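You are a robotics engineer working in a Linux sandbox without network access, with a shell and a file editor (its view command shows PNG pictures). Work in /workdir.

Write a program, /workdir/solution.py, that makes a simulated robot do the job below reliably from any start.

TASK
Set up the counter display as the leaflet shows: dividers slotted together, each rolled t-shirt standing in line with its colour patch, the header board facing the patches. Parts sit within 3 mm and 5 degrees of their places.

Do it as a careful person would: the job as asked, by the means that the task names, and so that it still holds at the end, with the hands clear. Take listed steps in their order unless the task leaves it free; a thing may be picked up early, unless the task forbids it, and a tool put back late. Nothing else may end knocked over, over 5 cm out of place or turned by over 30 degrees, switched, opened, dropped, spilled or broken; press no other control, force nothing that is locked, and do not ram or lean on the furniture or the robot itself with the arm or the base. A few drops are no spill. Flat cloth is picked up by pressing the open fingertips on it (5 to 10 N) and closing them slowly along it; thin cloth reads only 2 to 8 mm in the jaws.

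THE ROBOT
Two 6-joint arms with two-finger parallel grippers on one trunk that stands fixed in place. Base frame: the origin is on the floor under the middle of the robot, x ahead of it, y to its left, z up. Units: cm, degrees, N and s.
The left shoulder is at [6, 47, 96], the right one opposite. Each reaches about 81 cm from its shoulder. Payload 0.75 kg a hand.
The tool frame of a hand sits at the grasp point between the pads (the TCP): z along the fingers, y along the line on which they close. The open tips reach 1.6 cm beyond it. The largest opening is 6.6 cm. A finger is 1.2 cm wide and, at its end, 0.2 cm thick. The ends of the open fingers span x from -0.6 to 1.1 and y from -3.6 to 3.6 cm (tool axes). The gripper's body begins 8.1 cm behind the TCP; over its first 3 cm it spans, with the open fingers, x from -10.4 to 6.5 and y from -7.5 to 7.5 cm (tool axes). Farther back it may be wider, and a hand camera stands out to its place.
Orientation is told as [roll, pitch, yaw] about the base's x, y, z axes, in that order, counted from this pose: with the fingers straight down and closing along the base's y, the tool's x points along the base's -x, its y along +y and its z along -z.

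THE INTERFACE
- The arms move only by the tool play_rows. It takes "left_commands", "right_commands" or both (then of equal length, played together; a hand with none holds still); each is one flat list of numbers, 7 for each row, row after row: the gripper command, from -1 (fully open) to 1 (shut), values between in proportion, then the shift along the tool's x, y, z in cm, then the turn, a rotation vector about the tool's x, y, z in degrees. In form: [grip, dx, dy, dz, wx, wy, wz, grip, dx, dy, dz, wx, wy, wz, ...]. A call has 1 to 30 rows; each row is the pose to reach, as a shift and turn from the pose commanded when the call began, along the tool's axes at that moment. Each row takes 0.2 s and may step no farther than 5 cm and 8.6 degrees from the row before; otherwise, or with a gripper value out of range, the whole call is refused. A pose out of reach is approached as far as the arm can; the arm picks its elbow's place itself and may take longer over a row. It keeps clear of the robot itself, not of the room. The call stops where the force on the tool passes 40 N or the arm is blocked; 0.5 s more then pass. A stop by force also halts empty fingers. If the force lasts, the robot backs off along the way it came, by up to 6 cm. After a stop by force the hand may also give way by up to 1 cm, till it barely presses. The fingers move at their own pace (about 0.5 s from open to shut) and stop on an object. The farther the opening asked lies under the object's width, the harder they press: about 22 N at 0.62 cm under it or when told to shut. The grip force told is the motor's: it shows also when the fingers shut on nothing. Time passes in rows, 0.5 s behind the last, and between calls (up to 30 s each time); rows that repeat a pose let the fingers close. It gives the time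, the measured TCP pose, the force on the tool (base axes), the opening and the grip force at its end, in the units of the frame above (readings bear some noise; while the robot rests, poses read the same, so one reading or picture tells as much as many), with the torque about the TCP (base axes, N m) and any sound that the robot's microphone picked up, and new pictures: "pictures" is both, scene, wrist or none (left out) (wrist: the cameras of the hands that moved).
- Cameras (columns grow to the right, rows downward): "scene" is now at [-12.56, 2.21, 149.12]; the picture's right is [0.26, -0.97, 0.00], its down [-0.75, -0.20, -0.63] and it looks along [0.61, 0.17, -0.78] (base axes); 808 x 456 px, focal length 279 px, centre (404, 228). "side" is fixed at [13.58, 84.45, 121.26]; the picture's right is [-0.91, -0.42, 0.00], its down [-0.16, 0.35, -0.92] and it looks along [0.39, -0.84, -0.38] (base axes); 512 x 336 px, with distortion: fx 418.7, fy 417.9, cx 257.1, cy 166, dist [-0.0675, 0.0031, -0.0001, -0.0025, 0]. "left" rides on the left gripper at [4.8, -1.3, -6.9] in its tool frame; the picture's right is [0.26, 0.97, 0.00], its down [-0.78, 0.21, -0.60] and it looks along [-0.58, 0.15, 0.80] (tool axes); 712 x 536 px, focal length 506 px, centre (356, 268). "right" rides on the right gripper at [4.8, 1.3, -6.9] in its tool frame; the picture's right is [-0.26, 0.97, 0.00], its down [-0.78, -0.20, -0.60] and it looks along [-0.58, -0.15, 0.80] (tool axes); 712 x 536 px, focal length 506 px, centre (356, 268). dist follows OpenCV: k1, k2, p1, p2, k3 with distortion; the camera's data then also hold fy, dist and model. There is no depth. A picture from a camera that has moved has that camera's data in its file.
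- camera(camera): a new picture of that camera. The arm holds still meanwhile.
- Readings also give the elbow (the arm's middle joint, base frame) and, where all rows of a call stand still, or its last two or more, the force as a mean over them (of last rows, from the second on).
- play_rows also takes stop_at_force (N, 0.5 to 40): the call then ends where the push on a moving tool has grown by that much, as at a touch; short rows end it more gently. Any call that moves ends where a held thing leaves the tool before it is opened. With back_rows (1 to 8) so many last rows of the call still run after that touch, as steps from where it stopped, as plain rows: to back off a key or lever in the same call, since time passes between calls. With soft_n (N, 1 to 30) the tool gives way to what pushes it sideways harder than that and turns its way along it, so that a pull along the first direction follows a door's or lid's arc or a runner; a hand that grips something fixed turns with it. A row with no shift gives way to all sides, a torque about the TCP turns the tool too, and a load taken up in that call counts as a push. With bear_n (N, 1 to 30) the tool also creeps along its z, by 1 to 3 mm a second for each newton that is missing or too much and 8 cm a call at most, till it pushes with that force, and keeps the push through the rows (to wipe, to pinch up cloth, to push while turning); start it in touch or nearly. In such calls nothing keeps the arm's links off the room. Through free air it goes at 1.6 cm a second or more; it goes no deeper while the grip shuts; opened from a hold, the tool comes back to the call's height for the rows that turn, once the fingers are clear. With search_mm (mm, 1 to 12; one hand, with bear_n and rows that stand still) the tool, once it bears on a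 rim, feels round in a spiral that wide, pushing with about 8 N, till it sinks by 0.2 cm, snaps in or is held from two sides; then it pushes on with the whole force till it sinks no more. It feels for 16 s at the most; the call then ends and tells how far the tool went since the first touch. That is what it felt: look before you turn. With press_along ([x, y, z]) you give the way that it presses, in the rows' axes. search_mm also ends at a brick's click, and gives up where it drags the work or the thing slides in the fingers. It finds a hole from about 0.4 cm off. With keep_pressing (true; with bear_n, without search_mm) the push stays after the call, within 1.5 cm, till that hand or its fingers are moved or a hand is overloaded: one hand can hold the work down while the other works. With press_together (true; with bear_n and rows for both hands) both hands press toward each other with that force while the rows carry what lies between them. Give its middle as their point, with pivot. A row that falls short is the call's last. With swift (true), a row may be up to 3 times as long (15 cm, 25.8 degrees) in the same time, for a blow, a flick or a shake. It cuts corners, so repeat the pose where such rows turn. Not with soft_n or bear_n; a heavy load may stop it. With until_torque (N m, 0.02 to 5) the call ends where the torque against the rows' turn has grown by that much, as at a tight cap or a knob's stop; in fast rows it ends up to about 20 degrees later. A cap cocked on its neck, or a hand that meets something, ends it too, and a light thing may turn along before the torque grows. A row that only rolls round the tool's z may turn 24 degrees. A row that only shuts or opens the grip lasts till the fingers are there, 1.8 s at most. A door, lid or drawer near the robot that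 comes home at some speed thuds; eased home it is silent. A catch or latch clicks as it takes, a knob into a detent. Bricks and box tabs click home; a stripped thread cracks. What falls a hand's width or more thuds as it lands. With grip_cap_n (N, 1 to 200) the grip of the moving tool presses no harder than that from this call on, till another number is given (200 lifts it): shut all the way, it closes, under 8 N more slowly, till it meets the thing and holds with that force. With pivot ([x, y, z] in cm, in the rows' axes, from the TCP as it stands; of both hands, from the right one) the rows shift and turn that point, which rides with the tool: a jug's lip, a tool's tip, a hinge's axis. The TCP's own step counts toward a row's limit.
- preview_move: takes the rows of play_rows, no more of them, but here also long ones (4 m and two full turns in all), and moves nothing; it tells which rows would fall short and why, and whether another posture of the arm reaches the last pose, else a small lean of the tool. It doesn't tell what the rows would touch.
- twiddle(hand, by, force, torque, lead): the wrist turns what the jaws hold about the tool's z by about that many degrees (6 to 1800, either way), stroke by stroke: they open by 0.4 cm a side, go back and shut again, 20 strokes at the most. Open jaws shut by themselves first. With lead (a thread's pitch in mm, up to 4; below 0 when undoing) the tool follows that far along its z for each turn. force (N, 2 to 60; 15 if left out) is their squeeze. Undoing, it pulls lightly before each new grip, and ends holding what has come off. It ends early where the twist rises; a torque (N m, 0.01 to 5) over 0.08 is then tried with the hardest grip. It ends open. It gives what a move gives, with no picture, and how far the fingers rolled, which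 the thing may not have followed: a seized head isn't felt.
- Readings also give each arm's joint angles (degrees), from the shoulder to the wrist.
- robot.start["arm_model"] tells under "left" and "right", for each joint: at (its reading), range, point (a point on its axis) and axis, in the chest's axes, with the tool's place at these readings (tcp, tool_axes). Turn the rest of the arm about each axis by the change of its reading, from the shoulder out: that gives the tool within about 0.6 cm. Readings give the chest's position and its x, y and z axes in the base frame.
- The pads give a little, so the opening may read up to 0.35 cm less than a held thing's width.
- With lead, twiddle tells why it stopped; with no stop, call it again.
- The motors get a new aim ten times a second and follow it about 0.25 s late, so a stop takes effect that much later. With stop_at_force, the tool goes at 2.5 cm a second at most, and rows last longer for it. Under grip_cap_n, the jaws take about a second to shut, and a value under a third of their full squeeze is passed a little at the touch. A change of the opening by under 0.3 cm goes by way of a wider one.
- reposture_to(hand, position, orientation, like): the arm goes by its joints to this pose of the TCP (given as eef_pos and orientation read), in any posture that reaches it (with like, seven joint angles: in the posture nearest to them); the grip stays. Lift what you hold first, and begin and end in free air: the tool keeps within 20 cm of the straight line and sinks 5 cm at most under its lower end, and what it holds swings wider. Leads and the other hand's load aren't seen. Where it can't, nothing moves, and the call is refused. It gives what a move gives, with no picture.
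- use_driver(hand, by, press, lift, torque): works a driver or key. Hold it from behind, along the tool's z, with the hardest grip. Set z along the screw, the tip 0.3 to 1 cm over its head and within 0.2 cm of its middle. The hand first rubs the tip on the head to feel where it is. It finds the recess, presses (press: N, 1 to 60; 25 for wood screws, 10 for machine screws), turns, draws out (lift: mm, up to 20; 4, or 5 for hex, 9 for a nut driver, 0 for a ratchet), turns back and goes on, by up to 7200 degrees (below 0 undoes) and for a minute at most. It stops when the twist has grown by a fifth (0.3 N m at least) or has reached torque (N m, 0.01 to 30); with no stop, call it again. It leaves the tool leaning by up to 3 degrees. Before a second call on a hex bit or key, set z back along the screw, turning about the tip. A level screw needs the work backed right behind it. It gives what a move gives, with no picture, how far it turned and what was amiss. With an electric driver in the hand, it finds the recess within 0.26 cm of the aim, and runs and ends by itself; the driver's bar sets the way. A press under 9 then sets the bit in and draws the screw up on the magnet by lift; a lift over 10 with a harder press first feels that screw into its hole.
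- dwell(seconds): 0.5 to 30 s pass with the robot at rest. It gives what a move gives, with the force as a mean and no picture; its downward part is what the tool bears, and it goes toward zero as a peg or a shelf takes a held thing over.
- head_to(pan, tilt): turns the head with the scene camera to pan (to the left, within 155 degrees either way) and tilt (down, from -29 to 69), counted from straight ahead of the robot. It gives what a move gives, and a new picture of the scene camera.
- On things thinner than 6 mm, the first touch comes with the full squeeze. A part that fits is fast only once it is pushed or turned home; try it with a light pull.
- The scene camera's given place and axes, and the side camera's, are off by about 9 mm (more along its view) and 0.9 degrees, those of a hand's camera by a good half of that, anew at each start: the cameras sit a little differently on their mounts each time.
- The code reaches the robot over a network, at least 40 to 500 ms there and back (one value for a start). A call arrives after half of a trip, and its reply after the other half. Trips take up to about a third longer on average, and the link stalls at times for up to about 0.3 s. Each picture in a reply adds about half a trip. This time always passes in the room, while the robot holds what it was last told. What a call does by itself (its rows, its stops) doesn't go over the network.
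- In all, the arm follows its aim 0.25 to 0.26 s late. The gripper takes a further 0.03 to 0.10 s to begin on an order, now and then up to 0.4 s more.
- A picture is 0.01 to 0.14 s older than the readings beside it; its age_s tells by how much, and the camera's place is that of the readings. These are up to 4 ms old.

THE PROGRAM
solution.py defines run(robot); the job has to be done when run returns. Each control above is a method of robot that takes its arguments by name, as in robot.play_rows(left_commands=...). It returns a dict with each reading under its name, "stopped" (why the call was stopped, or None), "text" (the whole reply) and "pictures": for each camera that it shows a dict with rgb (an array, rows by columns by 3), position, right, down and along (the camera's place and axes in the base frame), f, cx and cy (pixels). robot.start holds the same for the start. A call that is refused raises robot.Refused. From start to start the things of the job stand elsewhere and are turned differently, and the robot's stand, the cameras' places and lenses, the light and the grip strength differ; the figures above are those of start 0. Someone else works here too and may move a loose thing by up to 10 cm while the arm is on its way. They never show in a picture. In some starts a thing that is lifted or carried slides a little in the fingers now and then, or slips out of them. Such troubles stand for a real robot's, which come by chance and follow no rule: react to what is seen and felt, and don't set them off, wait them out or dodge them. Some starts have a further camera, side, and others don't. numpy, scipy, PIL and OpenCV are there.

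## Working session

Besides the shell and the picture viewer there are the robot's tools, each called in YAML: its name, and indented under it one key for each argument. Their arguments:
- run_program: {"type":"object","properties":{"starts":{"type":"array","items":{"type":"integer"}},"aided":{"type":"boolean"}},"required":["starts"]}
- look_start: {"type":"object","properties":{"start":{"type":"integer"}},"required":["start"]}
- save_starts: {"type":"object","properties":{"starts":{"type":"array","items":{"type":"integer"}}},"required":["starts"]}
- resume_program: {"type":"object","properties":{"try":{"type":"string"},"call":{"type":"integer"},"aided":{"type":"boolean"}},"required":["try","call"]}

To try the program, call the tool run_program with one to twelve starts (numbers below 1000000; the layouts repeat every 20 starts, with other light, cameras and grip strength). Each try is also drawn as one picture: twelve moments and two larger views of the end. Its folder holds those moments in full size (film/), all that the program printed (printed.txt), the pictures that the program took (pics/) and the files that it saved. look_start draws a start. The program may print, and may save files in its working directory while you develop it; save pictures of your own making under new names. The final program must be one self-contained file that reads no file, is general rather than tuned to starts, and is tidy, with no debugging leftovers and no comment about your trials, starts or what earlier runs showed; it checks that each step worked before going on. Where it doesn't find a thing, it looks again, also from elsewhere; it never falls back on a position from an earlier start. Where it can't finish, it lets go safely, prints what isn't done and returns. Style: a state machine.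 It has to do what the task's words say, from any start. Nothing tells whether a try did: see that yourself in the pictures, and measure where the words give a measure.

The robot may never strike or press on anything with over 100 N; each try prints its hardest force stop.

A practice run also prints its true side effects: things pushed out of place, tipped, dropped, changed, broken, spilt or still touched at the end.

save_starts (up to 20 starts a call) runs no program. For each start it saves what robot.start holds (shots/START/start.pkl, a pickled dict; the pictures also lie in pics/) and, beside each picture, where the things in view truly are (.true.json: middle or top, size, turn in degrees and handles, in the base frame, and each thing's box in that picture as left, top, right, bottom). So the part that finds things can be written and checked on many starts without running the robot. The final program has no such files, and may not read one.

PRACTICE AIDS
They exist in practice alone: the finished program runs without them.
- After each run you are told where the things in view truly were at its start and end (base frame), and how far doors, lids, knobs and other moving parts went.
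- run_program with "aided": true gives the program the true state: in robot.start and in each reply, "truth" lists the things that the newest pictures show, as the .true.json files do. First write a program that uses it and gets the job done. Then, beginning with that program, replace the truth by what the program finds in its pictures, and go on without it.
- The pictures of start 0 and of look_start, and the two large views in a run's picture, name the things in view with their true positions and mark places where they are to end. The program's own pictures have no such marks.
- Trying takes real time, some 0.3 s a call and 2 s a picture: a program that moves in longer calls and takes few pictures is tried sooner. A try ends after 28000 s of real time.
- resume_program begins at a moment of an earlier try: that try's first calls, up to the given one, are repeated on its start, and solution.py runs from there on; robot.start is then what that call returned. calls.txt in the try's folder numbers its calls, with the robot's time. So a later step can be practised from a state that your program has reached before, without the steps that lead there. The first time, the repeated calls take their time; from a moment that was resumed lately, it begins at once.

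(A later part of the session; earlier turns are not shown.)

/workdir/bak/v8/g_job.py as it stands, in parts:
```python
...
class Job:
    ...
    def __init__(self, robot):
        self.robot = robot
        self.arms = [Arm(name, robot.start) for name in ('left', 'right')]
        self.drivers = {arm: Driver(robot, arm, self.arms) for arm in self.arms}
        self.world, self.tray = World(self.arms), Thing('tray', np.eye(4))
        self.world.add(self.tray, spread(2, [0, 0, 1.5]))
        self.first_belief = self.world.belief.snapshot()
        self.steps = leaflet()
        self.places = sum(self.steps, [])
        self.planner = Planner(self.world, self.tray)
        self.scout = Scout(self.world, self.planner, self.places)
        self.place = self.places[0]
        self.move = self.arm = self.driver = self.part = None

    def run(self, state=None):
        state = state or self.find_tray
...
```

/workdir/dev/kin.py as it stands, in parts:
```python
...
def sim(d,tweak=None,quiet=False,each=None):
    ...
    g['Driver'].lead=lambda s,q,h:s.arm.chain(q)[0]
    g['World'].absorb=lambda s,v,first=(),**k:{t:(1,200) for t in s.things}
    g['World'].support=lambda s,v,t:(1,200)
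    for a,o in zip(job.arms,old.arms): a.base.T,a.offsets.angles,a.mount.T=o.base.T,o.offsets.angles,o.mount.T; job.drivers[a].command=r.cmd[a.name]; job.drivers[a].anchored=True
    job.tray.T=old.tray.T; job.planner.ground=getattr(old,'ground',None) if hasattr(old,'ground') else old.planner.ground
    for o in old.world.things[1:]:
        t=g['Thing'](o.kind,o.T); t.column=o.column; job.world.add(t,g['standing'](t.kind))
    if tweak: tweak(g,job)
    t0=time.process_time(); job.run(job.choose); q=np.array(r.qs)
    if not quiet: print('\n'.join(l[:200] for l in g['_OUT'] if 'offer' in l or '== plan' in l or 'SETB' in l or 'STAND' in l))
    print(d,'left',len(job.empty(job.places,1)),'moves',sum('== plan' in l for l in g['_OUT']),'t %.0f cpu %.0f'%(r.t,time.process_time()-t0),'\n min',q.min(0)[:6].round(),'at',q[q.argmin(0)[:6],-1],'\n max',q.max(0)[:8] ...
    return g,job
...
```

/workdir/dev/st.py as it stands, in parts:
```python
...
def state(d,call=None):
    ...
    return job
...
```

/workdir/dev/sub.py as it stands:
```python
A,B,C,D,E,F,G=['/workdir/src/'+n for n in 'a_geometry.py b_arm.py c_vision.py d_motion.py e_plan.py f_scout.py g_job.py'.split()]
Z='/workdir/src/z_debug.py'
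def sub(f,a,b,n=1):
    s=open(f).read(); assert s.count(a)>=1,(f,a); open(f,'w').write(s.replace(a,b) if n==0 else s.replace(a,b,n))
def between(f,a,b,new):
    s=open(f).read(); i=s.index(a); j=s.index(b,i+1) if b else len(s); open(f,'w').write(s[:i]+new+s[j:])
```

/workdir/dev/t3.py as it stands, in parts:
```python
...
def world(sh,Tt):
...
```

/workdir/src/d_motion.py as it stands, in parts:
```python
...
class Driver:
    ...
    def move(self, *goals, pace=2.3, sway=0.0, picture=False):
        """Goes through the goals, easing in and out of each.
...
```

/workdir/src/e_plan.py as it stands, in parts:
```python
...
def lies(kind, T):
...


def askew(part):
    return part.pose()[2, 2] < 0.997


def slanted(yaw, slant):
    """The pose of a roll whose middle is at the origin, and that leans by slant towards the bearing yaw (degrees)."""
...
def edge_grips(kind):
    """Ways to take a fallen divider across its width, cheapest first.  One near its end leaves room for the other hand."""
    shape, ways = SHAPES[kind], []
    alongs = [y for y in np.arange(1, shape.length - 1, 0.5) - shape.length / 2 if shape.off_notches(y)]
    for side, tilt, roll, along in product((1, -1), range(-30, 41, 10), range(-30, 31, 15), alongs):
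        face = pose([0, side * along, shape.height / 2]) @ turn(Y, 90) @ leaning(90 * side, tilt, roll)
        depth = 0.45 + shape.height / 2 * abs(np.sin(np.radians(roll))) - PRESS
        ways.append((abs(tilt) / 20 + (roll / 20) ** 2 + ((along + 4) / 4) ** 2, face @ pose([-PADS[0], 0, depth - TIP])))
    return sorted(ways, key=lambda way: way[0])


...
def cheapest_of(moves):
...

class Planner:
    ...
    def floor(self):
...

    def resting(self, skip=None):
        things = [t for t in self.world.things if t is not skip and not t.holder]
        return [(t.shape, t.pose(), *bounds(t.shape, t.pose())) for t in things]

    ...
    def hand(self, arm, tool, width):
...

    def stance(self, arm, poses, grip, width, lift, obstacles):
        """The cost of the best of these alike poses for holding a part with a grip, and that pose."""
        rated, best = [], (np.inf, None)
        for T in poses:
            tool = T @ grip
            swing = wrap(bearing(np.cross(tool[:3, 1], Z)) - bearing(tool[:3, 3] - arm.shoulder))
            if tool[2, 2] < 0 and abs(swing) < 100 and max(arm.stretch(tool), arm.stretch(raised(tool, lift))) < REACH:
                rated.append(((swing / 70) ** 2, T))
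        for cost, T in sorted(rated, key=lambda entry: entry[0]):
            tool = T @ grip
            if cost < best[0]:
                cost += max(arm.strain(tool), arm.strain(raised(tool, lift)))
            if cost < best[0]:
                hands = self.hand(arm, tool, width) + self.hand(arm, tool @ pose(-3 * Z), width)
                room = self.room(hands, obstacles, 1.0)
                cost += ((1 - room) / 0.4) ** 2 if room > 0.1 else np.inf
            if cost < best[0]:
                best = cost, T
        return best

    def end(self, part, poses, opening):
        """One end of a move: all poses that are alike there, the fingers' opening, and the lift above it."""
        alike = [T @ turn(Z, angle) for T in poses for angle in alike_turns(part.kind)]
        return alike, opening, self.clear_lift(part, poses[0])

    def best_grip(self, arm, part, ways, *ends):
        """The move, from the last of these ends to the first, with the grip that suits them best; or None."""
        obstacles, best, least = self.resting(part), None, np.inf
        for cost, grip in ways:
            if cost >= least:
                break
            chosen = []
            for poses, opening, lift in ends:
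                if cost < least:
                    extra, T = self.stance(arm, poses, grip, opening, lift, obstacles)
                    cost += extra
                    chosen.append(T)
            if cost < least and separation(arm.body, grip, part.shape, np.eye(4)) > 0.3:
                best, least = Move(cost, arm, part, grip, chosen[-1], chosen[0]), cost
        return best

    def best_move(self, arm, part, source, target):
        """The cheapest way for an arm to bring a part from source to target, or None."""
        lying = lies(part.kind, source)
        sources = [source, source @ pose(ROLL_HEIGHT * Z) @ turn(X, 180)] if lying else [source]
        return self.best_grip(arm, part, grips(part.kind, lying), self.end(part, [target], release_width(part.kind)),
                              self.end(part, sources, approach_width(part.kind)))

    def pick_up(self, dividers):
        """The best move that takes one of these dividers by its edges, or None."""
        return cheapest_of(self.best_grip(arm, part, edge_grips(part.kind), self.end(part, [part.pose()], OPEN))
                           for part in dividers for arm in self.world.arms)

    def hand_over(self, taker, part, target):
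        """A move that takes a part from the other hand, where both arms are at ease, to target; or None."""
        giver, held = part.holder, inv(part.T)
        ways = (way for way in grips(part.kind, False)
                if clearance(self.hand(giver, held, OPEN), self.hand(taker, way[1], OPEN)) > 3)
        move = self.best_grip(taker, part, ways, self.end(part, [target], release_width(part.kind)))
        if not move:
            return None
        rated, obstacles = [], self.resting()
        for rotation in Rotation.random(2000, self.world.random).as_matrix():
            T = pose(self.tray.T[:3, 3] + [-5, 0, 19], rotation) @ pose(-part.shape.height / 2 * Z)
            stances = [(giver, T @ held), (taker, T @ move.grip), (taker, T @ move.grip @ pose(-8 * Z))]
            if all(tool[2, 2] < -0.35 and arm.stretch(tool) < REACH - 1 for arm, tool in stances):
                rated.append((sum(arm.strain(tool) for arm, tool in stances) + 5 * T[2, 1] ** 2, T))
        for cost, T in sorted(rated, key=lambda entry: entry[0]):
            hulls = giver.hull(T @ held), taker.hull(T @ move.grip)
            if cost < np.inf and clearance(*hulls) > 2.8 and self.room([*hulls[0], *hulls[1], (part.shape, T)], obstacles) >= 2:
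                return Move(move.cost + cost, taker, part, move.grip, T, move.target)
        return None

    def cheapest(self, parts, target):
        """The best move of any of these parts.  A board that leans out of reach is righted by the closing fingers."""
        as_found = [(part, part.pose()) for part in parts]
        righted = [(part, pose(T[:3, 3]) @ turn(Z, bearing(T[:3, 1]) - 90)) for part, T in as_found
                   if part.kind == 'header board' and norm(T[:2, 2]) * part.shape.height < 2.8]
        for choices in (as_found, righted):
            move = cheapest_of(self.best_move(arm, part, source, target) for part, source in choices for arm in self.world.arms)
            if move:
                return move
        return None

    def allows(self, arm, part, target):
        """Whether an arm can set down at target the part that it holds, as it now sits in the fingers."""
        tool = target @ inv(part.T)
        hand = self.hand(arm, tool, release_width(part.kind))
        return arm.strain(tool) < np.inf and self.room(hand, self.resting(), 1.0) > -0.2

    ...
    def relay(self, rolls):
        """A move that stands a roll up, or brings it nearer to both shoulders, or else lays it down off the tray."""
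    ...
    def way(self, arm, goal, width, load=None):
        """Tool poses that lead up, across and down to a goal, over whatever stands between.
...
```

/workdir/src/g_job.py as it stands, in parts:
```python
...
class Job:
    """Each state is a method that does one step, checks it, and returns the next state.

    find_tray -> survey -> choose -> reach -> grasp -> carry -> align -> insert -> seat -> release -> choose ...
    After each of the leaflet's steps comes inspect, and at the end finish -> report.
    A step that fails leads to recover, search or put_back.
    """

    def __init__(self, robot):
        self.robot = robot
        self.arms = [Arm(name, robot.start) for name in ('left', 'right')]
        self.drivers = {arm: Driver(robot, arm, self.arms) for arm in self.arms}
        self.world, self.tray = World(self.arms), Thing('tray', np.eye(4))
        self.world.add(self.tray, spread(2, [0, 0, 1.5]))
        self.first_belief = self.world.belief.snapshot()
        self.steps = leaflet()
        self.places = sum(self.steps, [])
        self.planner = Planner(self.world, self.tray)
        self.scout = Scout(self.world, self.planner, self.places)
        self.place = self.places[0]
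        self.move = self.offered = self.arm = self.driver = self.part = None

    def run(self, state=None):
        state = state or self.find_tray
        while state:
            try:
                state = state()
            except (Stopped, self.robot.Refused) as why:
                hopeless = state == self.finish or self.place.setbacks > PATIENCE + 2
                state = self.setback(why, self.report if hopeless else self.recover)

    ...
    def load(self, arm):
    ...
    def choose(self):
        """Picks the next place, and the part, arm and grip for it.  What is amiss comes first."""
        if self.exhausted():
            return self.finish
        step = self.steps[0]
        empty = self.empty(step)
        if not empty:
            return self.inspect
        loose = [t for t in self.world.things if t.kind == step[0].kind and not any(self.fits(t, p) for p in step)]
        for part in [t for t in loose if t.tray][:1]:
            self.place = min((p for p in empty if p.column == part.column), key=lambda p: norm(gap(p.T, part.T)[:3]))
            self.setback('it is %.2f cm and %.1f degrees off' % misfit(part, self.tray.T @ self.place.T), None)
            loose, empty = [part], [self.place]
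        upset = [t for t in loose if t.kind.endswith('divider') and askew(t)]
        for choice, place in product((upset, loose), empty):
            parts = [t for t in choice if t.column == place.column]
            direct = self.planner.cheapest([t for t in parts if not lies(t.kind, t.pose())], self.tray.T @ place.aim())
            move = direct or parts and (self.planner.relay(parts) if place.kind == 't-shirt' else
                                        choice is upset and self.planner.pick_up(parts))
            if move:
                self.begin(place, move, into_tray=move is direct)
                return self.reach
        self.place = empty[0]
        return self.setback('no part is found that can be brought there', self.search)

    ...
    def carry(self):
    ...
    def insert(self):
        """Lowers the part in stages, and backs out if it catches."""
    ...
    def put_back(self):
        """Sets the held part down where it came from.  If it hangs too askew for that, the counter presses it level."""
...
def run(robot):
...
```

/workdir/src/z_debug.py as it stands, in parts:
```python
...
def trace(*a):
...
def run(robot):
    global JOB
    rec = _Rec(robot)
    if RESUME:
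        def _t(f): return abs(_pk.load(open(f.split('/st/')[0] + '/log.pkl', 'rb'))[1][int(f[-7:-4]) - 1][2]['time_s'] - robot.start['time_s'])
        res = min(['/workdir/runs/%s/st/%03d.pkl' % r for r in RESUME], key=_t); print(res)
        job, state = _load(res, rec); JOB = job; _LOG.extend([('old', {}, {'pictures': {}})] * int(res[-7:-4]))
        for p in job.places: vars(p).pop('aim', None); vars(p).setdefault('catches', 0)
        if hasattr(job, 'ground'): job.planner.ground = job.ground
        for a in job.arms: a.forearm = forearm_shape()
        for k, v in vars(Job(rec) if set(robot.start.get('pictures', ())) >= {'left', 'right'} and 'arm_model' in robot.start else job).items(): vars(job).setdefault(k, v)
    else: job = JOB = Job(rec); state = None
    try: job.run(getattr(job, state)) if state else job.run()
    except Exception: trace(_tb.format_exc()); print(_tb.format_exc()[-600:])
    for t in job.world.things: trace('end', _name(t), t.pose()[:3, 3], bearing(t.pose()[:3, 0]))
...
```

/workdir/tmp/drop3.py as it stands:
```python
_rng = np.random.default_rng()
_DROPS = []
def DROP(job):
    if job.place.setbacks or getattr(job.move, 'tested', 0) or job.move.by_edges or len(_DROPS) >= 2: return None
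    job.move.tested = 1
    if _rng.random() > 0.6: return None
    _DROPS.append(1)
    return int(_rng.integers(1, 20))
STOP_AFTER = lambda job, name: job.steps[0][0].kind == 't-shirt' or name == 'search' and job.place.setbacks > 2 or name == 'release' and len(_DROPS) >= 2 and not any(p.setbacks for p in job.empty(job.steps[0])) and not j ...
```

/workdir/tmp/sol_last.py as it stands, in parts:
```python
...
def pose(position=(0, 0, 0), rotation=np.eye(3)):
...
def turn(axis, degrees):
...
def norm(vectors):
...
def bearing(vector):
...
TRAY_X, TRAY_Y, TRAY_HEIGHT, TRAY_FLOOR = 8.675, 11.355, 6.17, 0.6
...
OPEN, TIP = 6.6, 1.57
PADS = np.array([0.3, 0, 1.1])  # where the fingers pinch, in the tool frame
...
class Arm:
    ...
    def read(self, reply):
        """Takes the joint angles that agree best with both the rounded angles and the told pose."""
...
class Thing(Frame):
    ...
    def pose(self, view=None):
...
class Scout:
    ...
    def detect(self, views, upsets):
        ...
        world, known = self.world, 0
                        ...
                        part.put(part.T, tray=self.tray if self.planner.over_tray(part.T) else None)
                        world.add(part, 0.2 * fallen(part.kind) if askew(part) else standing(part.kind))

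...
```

View /workdir/tmp/m.jpg

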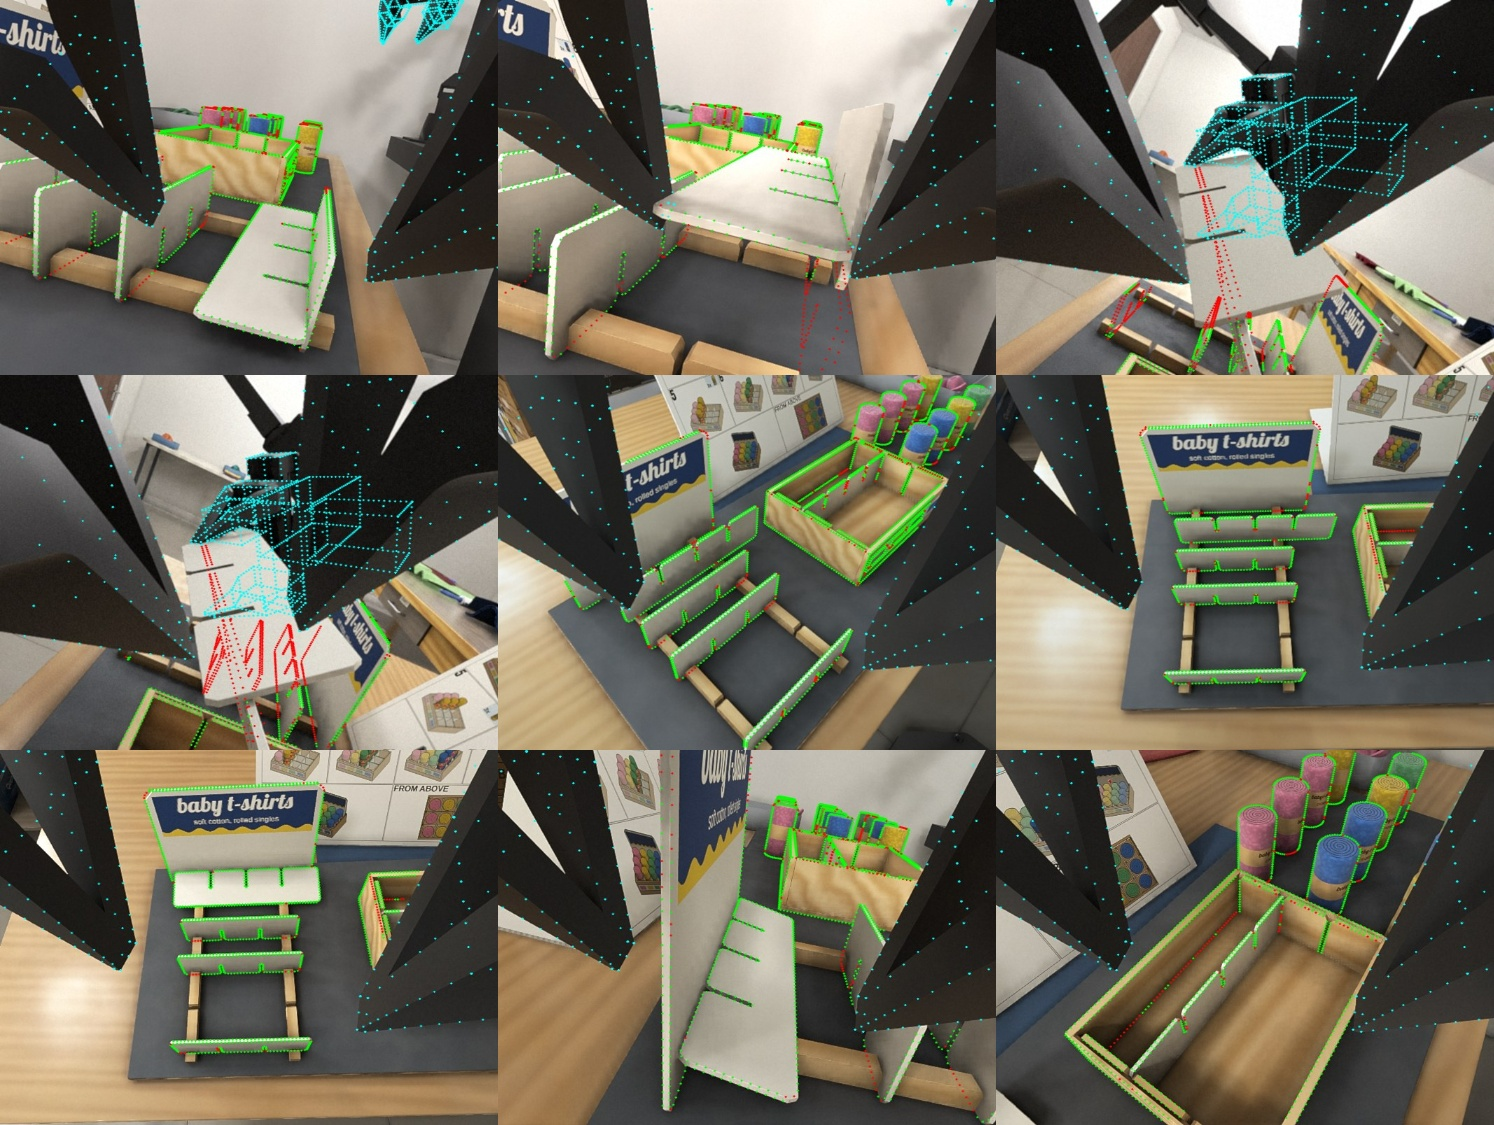

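```bash
cd /workdir; python - <<'E'
import sys; sys.path.insert(0,'dev')
from sub import *
sub(E,'''

def askew(part):
    return part.pose()[2, 2] < 0.997
''','')
sub(E,"    def resting(self",'''    def upset(self, part):
        """Whether a part leans, or rests on anything higher than the tray's floor."""
        return part.pose()[2, 2] < 0.997 or part.pose()[2, 3] > self.floor() + TRAY_FLOOR + 0.4

    def resting(self''')
sub(F,"if askew(part) else","if self.planner.upset(part) else")
sub(G,"and askew(t)]","and self.planner.upset(t)]")
sub('/workdir/tmp/drop3.py',"askew(t)","job.planner.upset(t)")
sub(E,"((along + 4) / 4) ** 2, face @","((abs(along) - 4) / 4) ** 2 + (along > 0), face @")
sub(E,'''        ways.append((abs(tilt) / 20 + (roll / 20) ** 2 + ((abs(along) - 4) / 4) ** 2 + (along > 0), face @ pose([-PADS[0], 0, depth - TIP])))
''','''        cost = abs(tilt) / 20 + (roll / 20) ** 2 + ((abs(along) - 4) / 4) ** 2 + (along > 0)
        ways.append((cost, face @ pose([-PADS[0], 0, depth - TIP])))
''')
sub(E,"def stance(self, arm, poses, grip, width, lift, obstacles):","def stance(self, arm, grip, obstacles, poses, openings, lift):")
sub(E,"                hands = self.hand(arm, tool, width) + self.hand(arm, tool @ pose(-3 * Z), width)\n","                hands = [piece for T in (tool, tool @ pose(-3 * Z)) for width in openings for piece in self.hand(arm, T, width)]\n")
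sub(E,"def end(self, part, poses, opening):","def end(self, part, poses, *openings):")
sub(E,"the fingers' opening, and the lift","the fingers' openings, and the lift")
sub(E,"return alike, opening, self","return alike, openings, self")
sub(E,"            for poses, opening, lift in ends:\n","            for end in ends:\n")
sub(E,"self.stance(arm, poses, grip, opening, lift, obstacles)","self.stance(arm, grip, obstacles, *end)")
sub(E,'''self.best_grip(arm, part, edge_grips(part.kind), self.end(part, [part.pose()], OPEN))
                           for part in dividers for arm in self.world.arms)''','''self.best_grip(arm, t, edge_grips(t.kind), self.end(t, [t.pose()], OPEN, t.shape.height))
                           for t in dividers for arm in self.world.arms)''')
sub(E,"        lying = lies(part.kind, source)\n","        lying = part.kind == 't-shirt' and lies(part.kind, source)\n")
between(E,"    def cheapest(","    def allows(",'''    def tipped(self, part):
        """Poses into which the closing fingers can tip a board: the header upright, a divider that stands free either way."""
        T = part.pose()
        if part.kind == 'header board' and norm(T[:2, 2]) * part.shape.height < 2.8:
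            return [pose(T[:3, 3]) @ turn(Z, bearing(T[:3, 1]) - 90)]
        if part.kind.endswith('divider') and self.upset(part) and not part.tray:
            return [T @ pose(4 * Z) @ turn(Y, angle) @ pose(-4 * Z) for angle in (-22, 22)]
        return []

    def cheapest(self, parts, target):
        """The best move of any of these parts as it is found, or else as it can be tipped; or None."""
        def best(sources):
            return cheapest_of(self.best_move(arm, part, source, target)
                               for part in parts for source in sources(part) for arm in self.world.arms)
        return best(lambda part: [part.pose()]) or best(self.tipped)

''')
E
grep -n "hands = " src/e_plan.py
cat > tmp/plans.py <<'E'
import sys; sys.path.insert(0,'/workdir/dev')
from st import *
for a in sys.argv[1:]:
    d,c=a.split(':'); job=state('runs/'+d,int(c)); job.robot=None; t0=time.time(); G['_LOG'].append(('x',{}, {})); job.move=None; G['_DIR']='tmp'
    nx=job.choose(); print(a,'%.0fs'%(time.time()-t0),nx.__name__,G['_OUT'][-1][4:190], 'src z',job.move and job.move.source[:3,2],job.move and job.move.by_edges,flush=True)
E
export OMP_NUM_THREADS=1 OPENBLAS_NUM_THREADS=1; python tmp/plans.py 021_start50:87 021_start51:85 021_start53:119 > tmp/p1.txt 2>&1 &  python tmp/plans.py 021_start48:61 021_start55:120 021_start55:145 019_start55:62; wait; cat tmp/p1.txt
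```

```text
217:                hands = [piece for T in (tool, tool @ pose(-3 * Z)) for width in openings for piece in self.hand(arm, T, width)]
021_start48:61 7s reach == plan left lo [44.72 31.16 76.54] -> [44.72 31.16 76.54] cost 2.93 tilt 90 grip [2.12 -8.51 2.80] yaw [-89.93 -89.93] str [42.80 42.80] q 31 101 -5 48; 31 101 -5 48; src z [-1.   -0.   -0.02] True
long divider at (-2.9, 0.0) in the tray: no part is found that can be brought there
021_start55:120 14s search choose -> search t=0 src z None None
long divider at (-2.9, 0.0) in the tray: no part is found that can be brought there
021_start55:145 11s search choose -> search t=0 src z None None
019_start55:62 1s reach == plan left lo [43.34 23.33 76.10] -> [43.34 23.33 76.10] cost 1.25 tilt 90 grip [2.12 4.51 2.80] yaw [-67.83 -67.83] str [50.45 50.45] q 43 78 -4 61; 43 78 -4 61; src z [0.93 0.38 0.04] True
021_start50:87 111s reach == plan left lo [60.25 30.34 76.53] -> [49.23 4.15 75.54] cost 5.61 tilt 10 grip [0.00 1.90 4.64] yaw [-89.79 -90.00] str [46.75 57.50] q 36 90 12 33; 56 48 10 71; src z [-0.38  0.01  0.93] False
021_start51:85 82s reach == plan left lo [59.19 29.30 76.87] -> [48.47 4.15 75.83] cost 6.51 tilt 0 grip [0.00 3.70 4.60] yaw [-90.05 -89.86] str [46.22 57.96] q 34 92 -11 33; 58 45 1 77; src z [-0.38  0.01  0.93] False
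021_start53:119 79s reach == plan left lo [59.72 28.26 76.41] -> [48.88 3.75 75.34] cost 6.58 tilt 0 grip [0.00 3.70 4.60] yaw [-89.63 -90.03] str [46.61 58.27] q 35 91 -14 34; 59 43 -3 79; src z [-0.38  0.01  0.93] False
```

```bash
cd /workdir; python - <<'E'
import pickle,glob,numpy as np
for d in sorted(glob.glob('runs/0*')):
    try: L=pickle.load(open(d+'/log.pkl','rb'))[1]
    except Exception: continue
    for i,(n,k,r) in enumerate(L):
        s=r.get('stopped')
        if s and 'purpose' not in s and n=='play_rows':
            h=[a for a in k if a.endswith('commands')][0].split('_')[0]
            p=L[i-1][2]
            if h+'_eef_pos' in p: print(d,i+1,s[:70],'w0 %.1f'%p[h+'_width'],np.round(p[h+'_eef_pos']),np.round(r[h+'_eef_pos']),len(k[h+'_commands'])//7)
E
grep -h "header" runs/010_start44/trace.txt runs/014_start64/trace.txt runs/015_start64/trace.txt runs/013_start46/trace.txt | grep -v check | cut -c1-170 | tail -30
```

```text
 24 found header board [64.62 33.16 75.18] -0.06 0.87 732 None
419 SETBACK header board at (7.8, 0.0) in the tray stopped in row 5 (left hand): the held thing left the tool; the commanded pose is now the measured one
445 found header board [65.08 36.30 75.38] 0.47 0.74 1955 None
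445 SETBACK header board at (7.8, 0.0) in the tray there is no way to bring it there
469 SETBACK header board at (7.8, 0.0) in the tray there is no way to bring it there
493 SETBACK header board at (7.8, 0.0) in the tray there is no way to bring it there
517 SETBACK header board at (7.8, 0.0) in the tray there is no way to bring it there
541 SETBACK header board at (7.8, 0.0) in the tray there is no way to bring it there
 26 found header board [65.09 32.69 75.14] 0.03 [-0.00 -0.00 1.00] 0.87 679 None
 26 found header board [65.23 32.70 75.08] -0.44 [-0.00 -0.00 1.00] 0.86 693 None
 26 found header board [63.77 33.76 75.17] 0.38 [0.01 -0.01 1.00] 0.83 687 None
498 SETBACK header board at (7.8, 0.0) in the tray dropped on purpose
526 found header board [63.75 33.67 75.17] 0.44 [0.00 -0.00 1.00] 0.83 1962 None
549 placed header board [True True] [0.29 0.87] [0.03 0.04 -0.23 -0.18 0.84 -0.12]Traceback (most recent call last):
  File "<stdin>", line 5, in <module>
ValueError: too many values to unpack (expected 3)
```

```bash
cd /workdir; python - <<'E'
import pickle,glob,numpy as np
for d in sorted(glob.glob('runs/0*'))[14:]:
    try: L=pickle.load(open(d+'/log.pkl','rb'))[1]
    except Exception: continue
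    for i,l in enumerate(L):
        n,k,r=l[:3]
        s=r.get('stopped')
        if s and 'purpose' not in s and n=='play_rows':
            h=[a for a in k if a.endswith('commands')][0].split('_')[0]
            p=L[i-1][2]
            if h+'_eef_pos' in p: print(d[5:],i+1,s[10:60],'w0 %.1f'%p[h+'_width'],np.round(p[h+'_eef_pos']),np.round(r[h+'_eef_pos']),len(k[h+'_commands'])//7)
E
```

```text
010_start37 390  row 8 (right hand): the held thing left the tool; w0 4.3 [ 51. -14.  86.] [ 51. -14.  95.] 26
010_start44 418  row 5 (left hand): the held thing left the tool;  w0 0.2 [65. 38. 94.] [64. 38. 98.] 29
011_start6 102  row 9 (right hand): the arm was blocked (hand on  w0 6.3 [ 29. -12. 103.] [ 33. -15. 102.] 21
011_start6 145  row 4 (left hand): the force on the tool passed i w0 6.6 [40.  1. 84.] [42. -0. 83.] 30
013_start45 445  row 11 (right hand): the held thing left the tool w0 4.2 [ 42. -29.  86.] [ 42. -28.  96.] 30
013_start48 452  row 17 (right hand): the held thing left the tool w0 4.2 [ 41. -22.  86.] [45. -7. 94.] 24
013_start49 493  row 10 (right hand): the held thing left the tool w0 4.3 [ 51. -21.  86.] [ 51. -20.  95.] 27
014_start54 401  row 9 (right hand): the held thing left the tool; w0 4.3 [ 52. -37.  86.] [ 52. -37.  95.] 26
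014_start55 32  row 16 (left hand): the held thing left the tool; w0 0.2 [44. 35. 82.] [49. 20. 88.] 28
014_start57 134  row 13 (left hand): the held thing left the tool; w0 0.2 [55. 37. 83.] [55. 34. 94.] 21
014_start57 352  row 9 (right hand): the held thing left the tool; w0 4.2 [ 52. -29.  86.] [ 52. -29.  96.] 25
014_start57 404  row 9 (right hand): the held thing left the tool; w0 4.2 [ 51. -37.  84.] [ 52. -37.  86.] 9
014_start61 201  row 9 (right hand): the held thing left the tool; w0 4.2 [ 62. -21.  85.] [ 61. -20.  95.] 23
014_start63 31  row 10 (left hand): the held thing left the tool; w0 0.2 [44. 35. 82.] [44. 34. 88.] 28
014_start63 68  row 16 (left hand): the held thing left the tool; w0 0.2 [44. 35. 82.] [50. 17. 87.] 28
015_start63 139  row 12 (left hand): the held thing left the tool; w0 0.2 [38. 37. 82.] [39. 37. 98.] 23
017_start65 261  row 10 (left hand): the held thing left the tool; w0 4.2 [ 41. -13.  86.] [ 41. -11.  97.] 27
017_start72 335  row 10 (right hand): the held thing left the tool w0 4.2 [ 42. -30.  86.] [ 42. -29.  97.] 30
017_start74 243  row 14 (right hand): the held thing left the tool w0 4.3 [ 61. -14.  86.] [58. -9. 96.] 29
017_start75 274  row 10 (right hand): the held thing left the tool w0 4.2 [ 62. -14.  87.] [ 62. -14.  97.] 29
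018_start77 32  row 19 (left hand): the held thing left the tool; w0 0.2 [44. 36. 83.] [49. 20. 95.] 24
018_start78 237  row 9 (left hand): the held thing left the tool;  w0 4.3 [38.  0. 83.] [38.  0. 90.] 13
018_start80 118  row 15 (left hand): the held thing left the tool; w0 0.2 [39. 38. 82.] [40. 35. 96.] 22
018_start82 174  row 11 (right hand): the held thing left the tool w0 4.2 [ 61. -29.  85.] [ 61. -29.  96.] 26
```

```bash
cd /workdir; python - <<'E'
import sys; sys.path.insert(0,'dev')
from sub import *
sub(G,'''            move = direct or parts and (self.planner.relay(parts) if place.kind == 't-shirt' else
                                        choice is upset and self.planner.pick_up(parts))
''','''            move = direct or (self.planner.relay if place.kind == 't-shirt' else self.planner.pick_up)(parts)
''')
sub(G,"        for choice, place in product((upset, loose), empty):\n","        for choice, place in product(filter(None, (upset, loose)), empty):\n")
between(E,"    def pick_up(","    def hand_over(",'''    def pick_up(self, boards):
        """The best move that takes a fallen divider among these boards by its edges, or None."""
        dividers = [t for t in boards if t.kind.endswith('divider') and self.upset(t)]
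        return cheapest_of(self.best_grip(arm, t, edge_grips(t.kind), self.end(t, [t.pose()], OPEN, t.shape.height))
                           for t in dividers for arm in self.world.arms)

''')
sub(G,'''    def run(self, state=None):
        state = state or self.find_tray
''','''    def run(self):
        state = self.find_tray
''')
sub(Z,"    try: job.run(getattr(job, state)) if state else job.run()\n","    if state: job.find_tray = getattr(job, state)\n    try: job.run()\n")
sub('/workdir/dev/kin.py',"job.run(job.choose)","job.find_tray=job.choose; job.run()")
sub(G,"        self.move = self.offered = self.arm = self.driver = self.part = None\n",'''        self.move = self.arm = self.driver = self.part = None
        self.grip = self.spin = self.hover = self.into_tray = self.offered = None
''')
sub(G,'''    A step that fails leads to recover, search or put_back.
''','''    A step that fails leads to recover, search or put_back.  A divider that has fallen over is picked up by its edges
    and changes hands: grasp -> carry -> offer -> take_over -> carry.
''')
E
cat > final.sh <<'E'
#!/bin/bash
cd /workdir
cat src/[a-y]_*.py | grep -v '^ *trace(' > ${OUT:-solution.py}
python -m py_compile ${OUT:-solution.py}
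E
chmod +x final.sh; OUT=tmp/final.py ./final.sh; awk 'length>120{print FILENAME":"FNR": "length": "$0}' tmp/final.py; python -m pyflakes tmp/final.py 2>&1 | head; grep -n "trace\|_dg" tmp/final.py; wc tmp/final.py
python - <<'E'
import re,collections
s=open('/workdir/tmp/final.py').read()
names=re.findall(r'^\s*(?:def|class) (\w+)',s,re.M)+[n for l in re.findall(r'^\s*([A-Z_, ]+) = ',s,re.M) for n in re.findall(r'\w+',l)]+[n for l in re.findall(r'^(?:from \S+ )?import (.*)',s,re.M) for n in re.findall(r'\w+',l)]
print([n for n in names if len(re.findall(r'\b'+n+r'\b',s))<2])
E
```

```text
tmp/final.py:525: 123:                 self.maps[b] = np.minimum(10 * cv2.distanceTransform((~alike).astype(np.uint8), cv2.DIST_L2, 3) + 0.5, 255)
tmp/final.py:884: 126:             line = pose((a + b) / 2) @ turn(Z, bearing(b - a) - 90) @ turn(X, np.degrees(np.arcsin((b - a)[2] / norm(b - a))))
tmp/final.py:1081: 122:         """The header's slot is bevelled on its front side only, and so narrow that each try aims a little differently."""
tmp/final.py:1130: 121:     """Extra room under a part that is carried: it may slide in the fingers, and a divider may swing one end far down."""
tmp/final.py:1166: 123:     """Ways to take a fallen divider across its width, cheapest first.  One near its end leaves room for the other hand."""
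tmp/final.py:1254: 122:         return -min(separation(part.shape, T, shape, at) for shape, at, _, _ in self.resting(part)) / thickness(part.kind)
tmp/final.py:1279: 128:                 hands = [piece for T in (tool, tool @ pose(-3 * Z)) for width in openings for piece in self.hand(arm, T, width)]
tmp/final.py:1336: 128:             if cost < np.inf and clearance(*hulls) > 2.8 and self.room([*hulls[0], *hulls[1], (part.shape, T)], obstacles) >= 2:
tmp/final.py:1341: 126:         """Poses into which the closing fingers can tip a board: the header upright, a divider that stands free either way."""
tmp/final.py:1388: 121:         """T, drawn towards the shoulder till it is in easy reach, or no farther out than the pose it is reached from."""
tmp/final.py:1460: 123:         wanted, found = (Counter((item.kind, item.column) for item in items) for items in (self.places, self.world.things))
tmp/final.py:1519: 121:             return self.world.board_guesses(views, kind, self.planner.floor(), partial(self.planner.on_ground, margin=4))
tmp/final.py:1556: 132:                     if share > 0.72 and count > 60 and self.planner.on_ground(part.T[:3, 3], STRAY + 10 * (part.kind == 't-shirt')):
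tmp/final.py:1586: 121: # Ways in which a part may slip while it is carried or lowered: a swing about the pads (degrees) and the size of a slide.
tmp/final.py:1767: 125:         """Opens the fingers a little on a part that is down at goal, and draws them back.  Returns their view from there."""
tmp/final.py:1859: 121:         if not shows(seen, part) or any(share < 0.25 and count > 60 for t, (share, count) in seen.items() if not t.tray):
tmp/final.py:1908: 121:         self.world.absorb(self.driver.move(self.over_target(self.hover), pace=1.2, picture=True), [self.tray, self.part])
python3.13: No module named pyflakes
725:        if np.trace(self.rater(views, thing)[1] @ covariance) < 2.5 ** 2:
  2055  11997 100111 tmp/final.py
['__str__', 'numpy']
```

```bash
cd /workdir && ls && wc -l src/*.py && OUT=tmp/final.py ./final.sh && awk 'length>120 {print FILENAME":"FNR": "$0}' src/[a-g]*.py
```

```text
__pycache__
bak
build.sh
dev
final.sh
pics
runs
shots
solution.py
src
start0
tmp
   284 src/a_geometry.py
   176 src/b_arm.py
   459 src/c_vision.py
   145 src/d_motion.py
   364 src/e_plan.py
   148 src/f_scout.py
   490 src/g_job.py
   118 src/z_debug.py
  2184 total
src/c_vision.py:65:                 self.maps[b] = np.minimum(10 * cv2.distanceTransform((~alike).astype(np.uint8), cv2.DIST_L2, 3) + 0.5, 255)
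src/c_vision.py:425:             line = pose((a + b) / 2) @ turn(Z, bearing(b - a) - 90) @ turn(X, np.degrees(np.arcsin((b - a)[2] / norm(b - a))))
src/e_plan.py:19:         """The header's slot is bevelled on its front side only, and so narrow that each try aims a little differently."""
src/e_plan.py:68:     """Extra room under a part that is carried: it may slide in the fingers, and a divider may swing one end far down."""
src/e_plan.py:104:     """Ways to take a fallen divider across its width, cheapest first.  One near its end leaves room for the other hand."""
src/e_plan.py:192:         return -min(separation(part.shape, T, shape, at) for shape, at, _, _ in self.resting(part)) / thickness(part.kind)
src/e_plan.py:217:                 hands = [piece for T in (tool, tool @ pose(-3 * Z)) for width in openings for piece in self.hand(arm, T, width)]
src/e_plan.py:274:             if cost < np.inf and clearance(*hulls) > 2.8 and self.room([*hulls[0], *hulls[1], (part.shape, T)], obstacles) >= 2:
src/e_plan.py:279:         """Poses into which the closing fingers can tip a board: the header upright, a divider that stands free either way."""
src/e_plan.py:326:         """T, drawn towards the shoulder till it is in easy reach, or no farther out than the pose it is reached from."""
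src/f_scout.py:34:         wanted, found = (Counter((item.kind, item.column) for item in items) for items in (self.places, self.world.things))
src/f_scout.py:94:             return self.world.board_guesses(views, kind, self.planner.floor(), partial(self.planner.on_ground, margin=4))
src/f_scout.py:131:                     trace('found', part.kind, part.T[:3, 3], bearing(part.T[:3, 0]), part.T[:3, 2], share, count, part.column)
src/f_scout.py:132:                     if share > 0.72 and count > 60 and self.planner.on_ground(part.T[:3, 3], STRAY + 10 * (part.kind == 't-shirt')):
src/g_job.py:14: # Ways in which a part may slip while it is carried or lowered: a swing about the pads (degrees) and the size of a slide.
src/g_job.py:197:         """Opens the fingers a little on a part that is down at goal, and draws them back.  Returns their view from there."""
src/g_job.py:289:         if not shows(seen, part) or any(share < 0.25 and count > 60 for t, (share, count) in seen.items() if not t.tray):
src/g_job.py:338:         self.world.absorb(self.driver.move(self.over_target(self.hover), pace=1.2, picture=True), [self.tray, self.part])
src/g_job.py:355:             trace('down', height, 'lag', lag, 'part', _dg(gap(self.part.pose(), raised(self.target(), height))), 'tray', self.tray.T[:3, 3], bearing(self.tray.T[:3, 0]), 'w', self.arm.width)
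src/g_job.py:409:         trace('offer', places[move], 'cost', move.cost, 'grip', move.grip[:3, 3], 'tilt', np.degrees(np.arccos(-move.grip[2, 2])), 'held', inv(part.T)[:3, 3])
```

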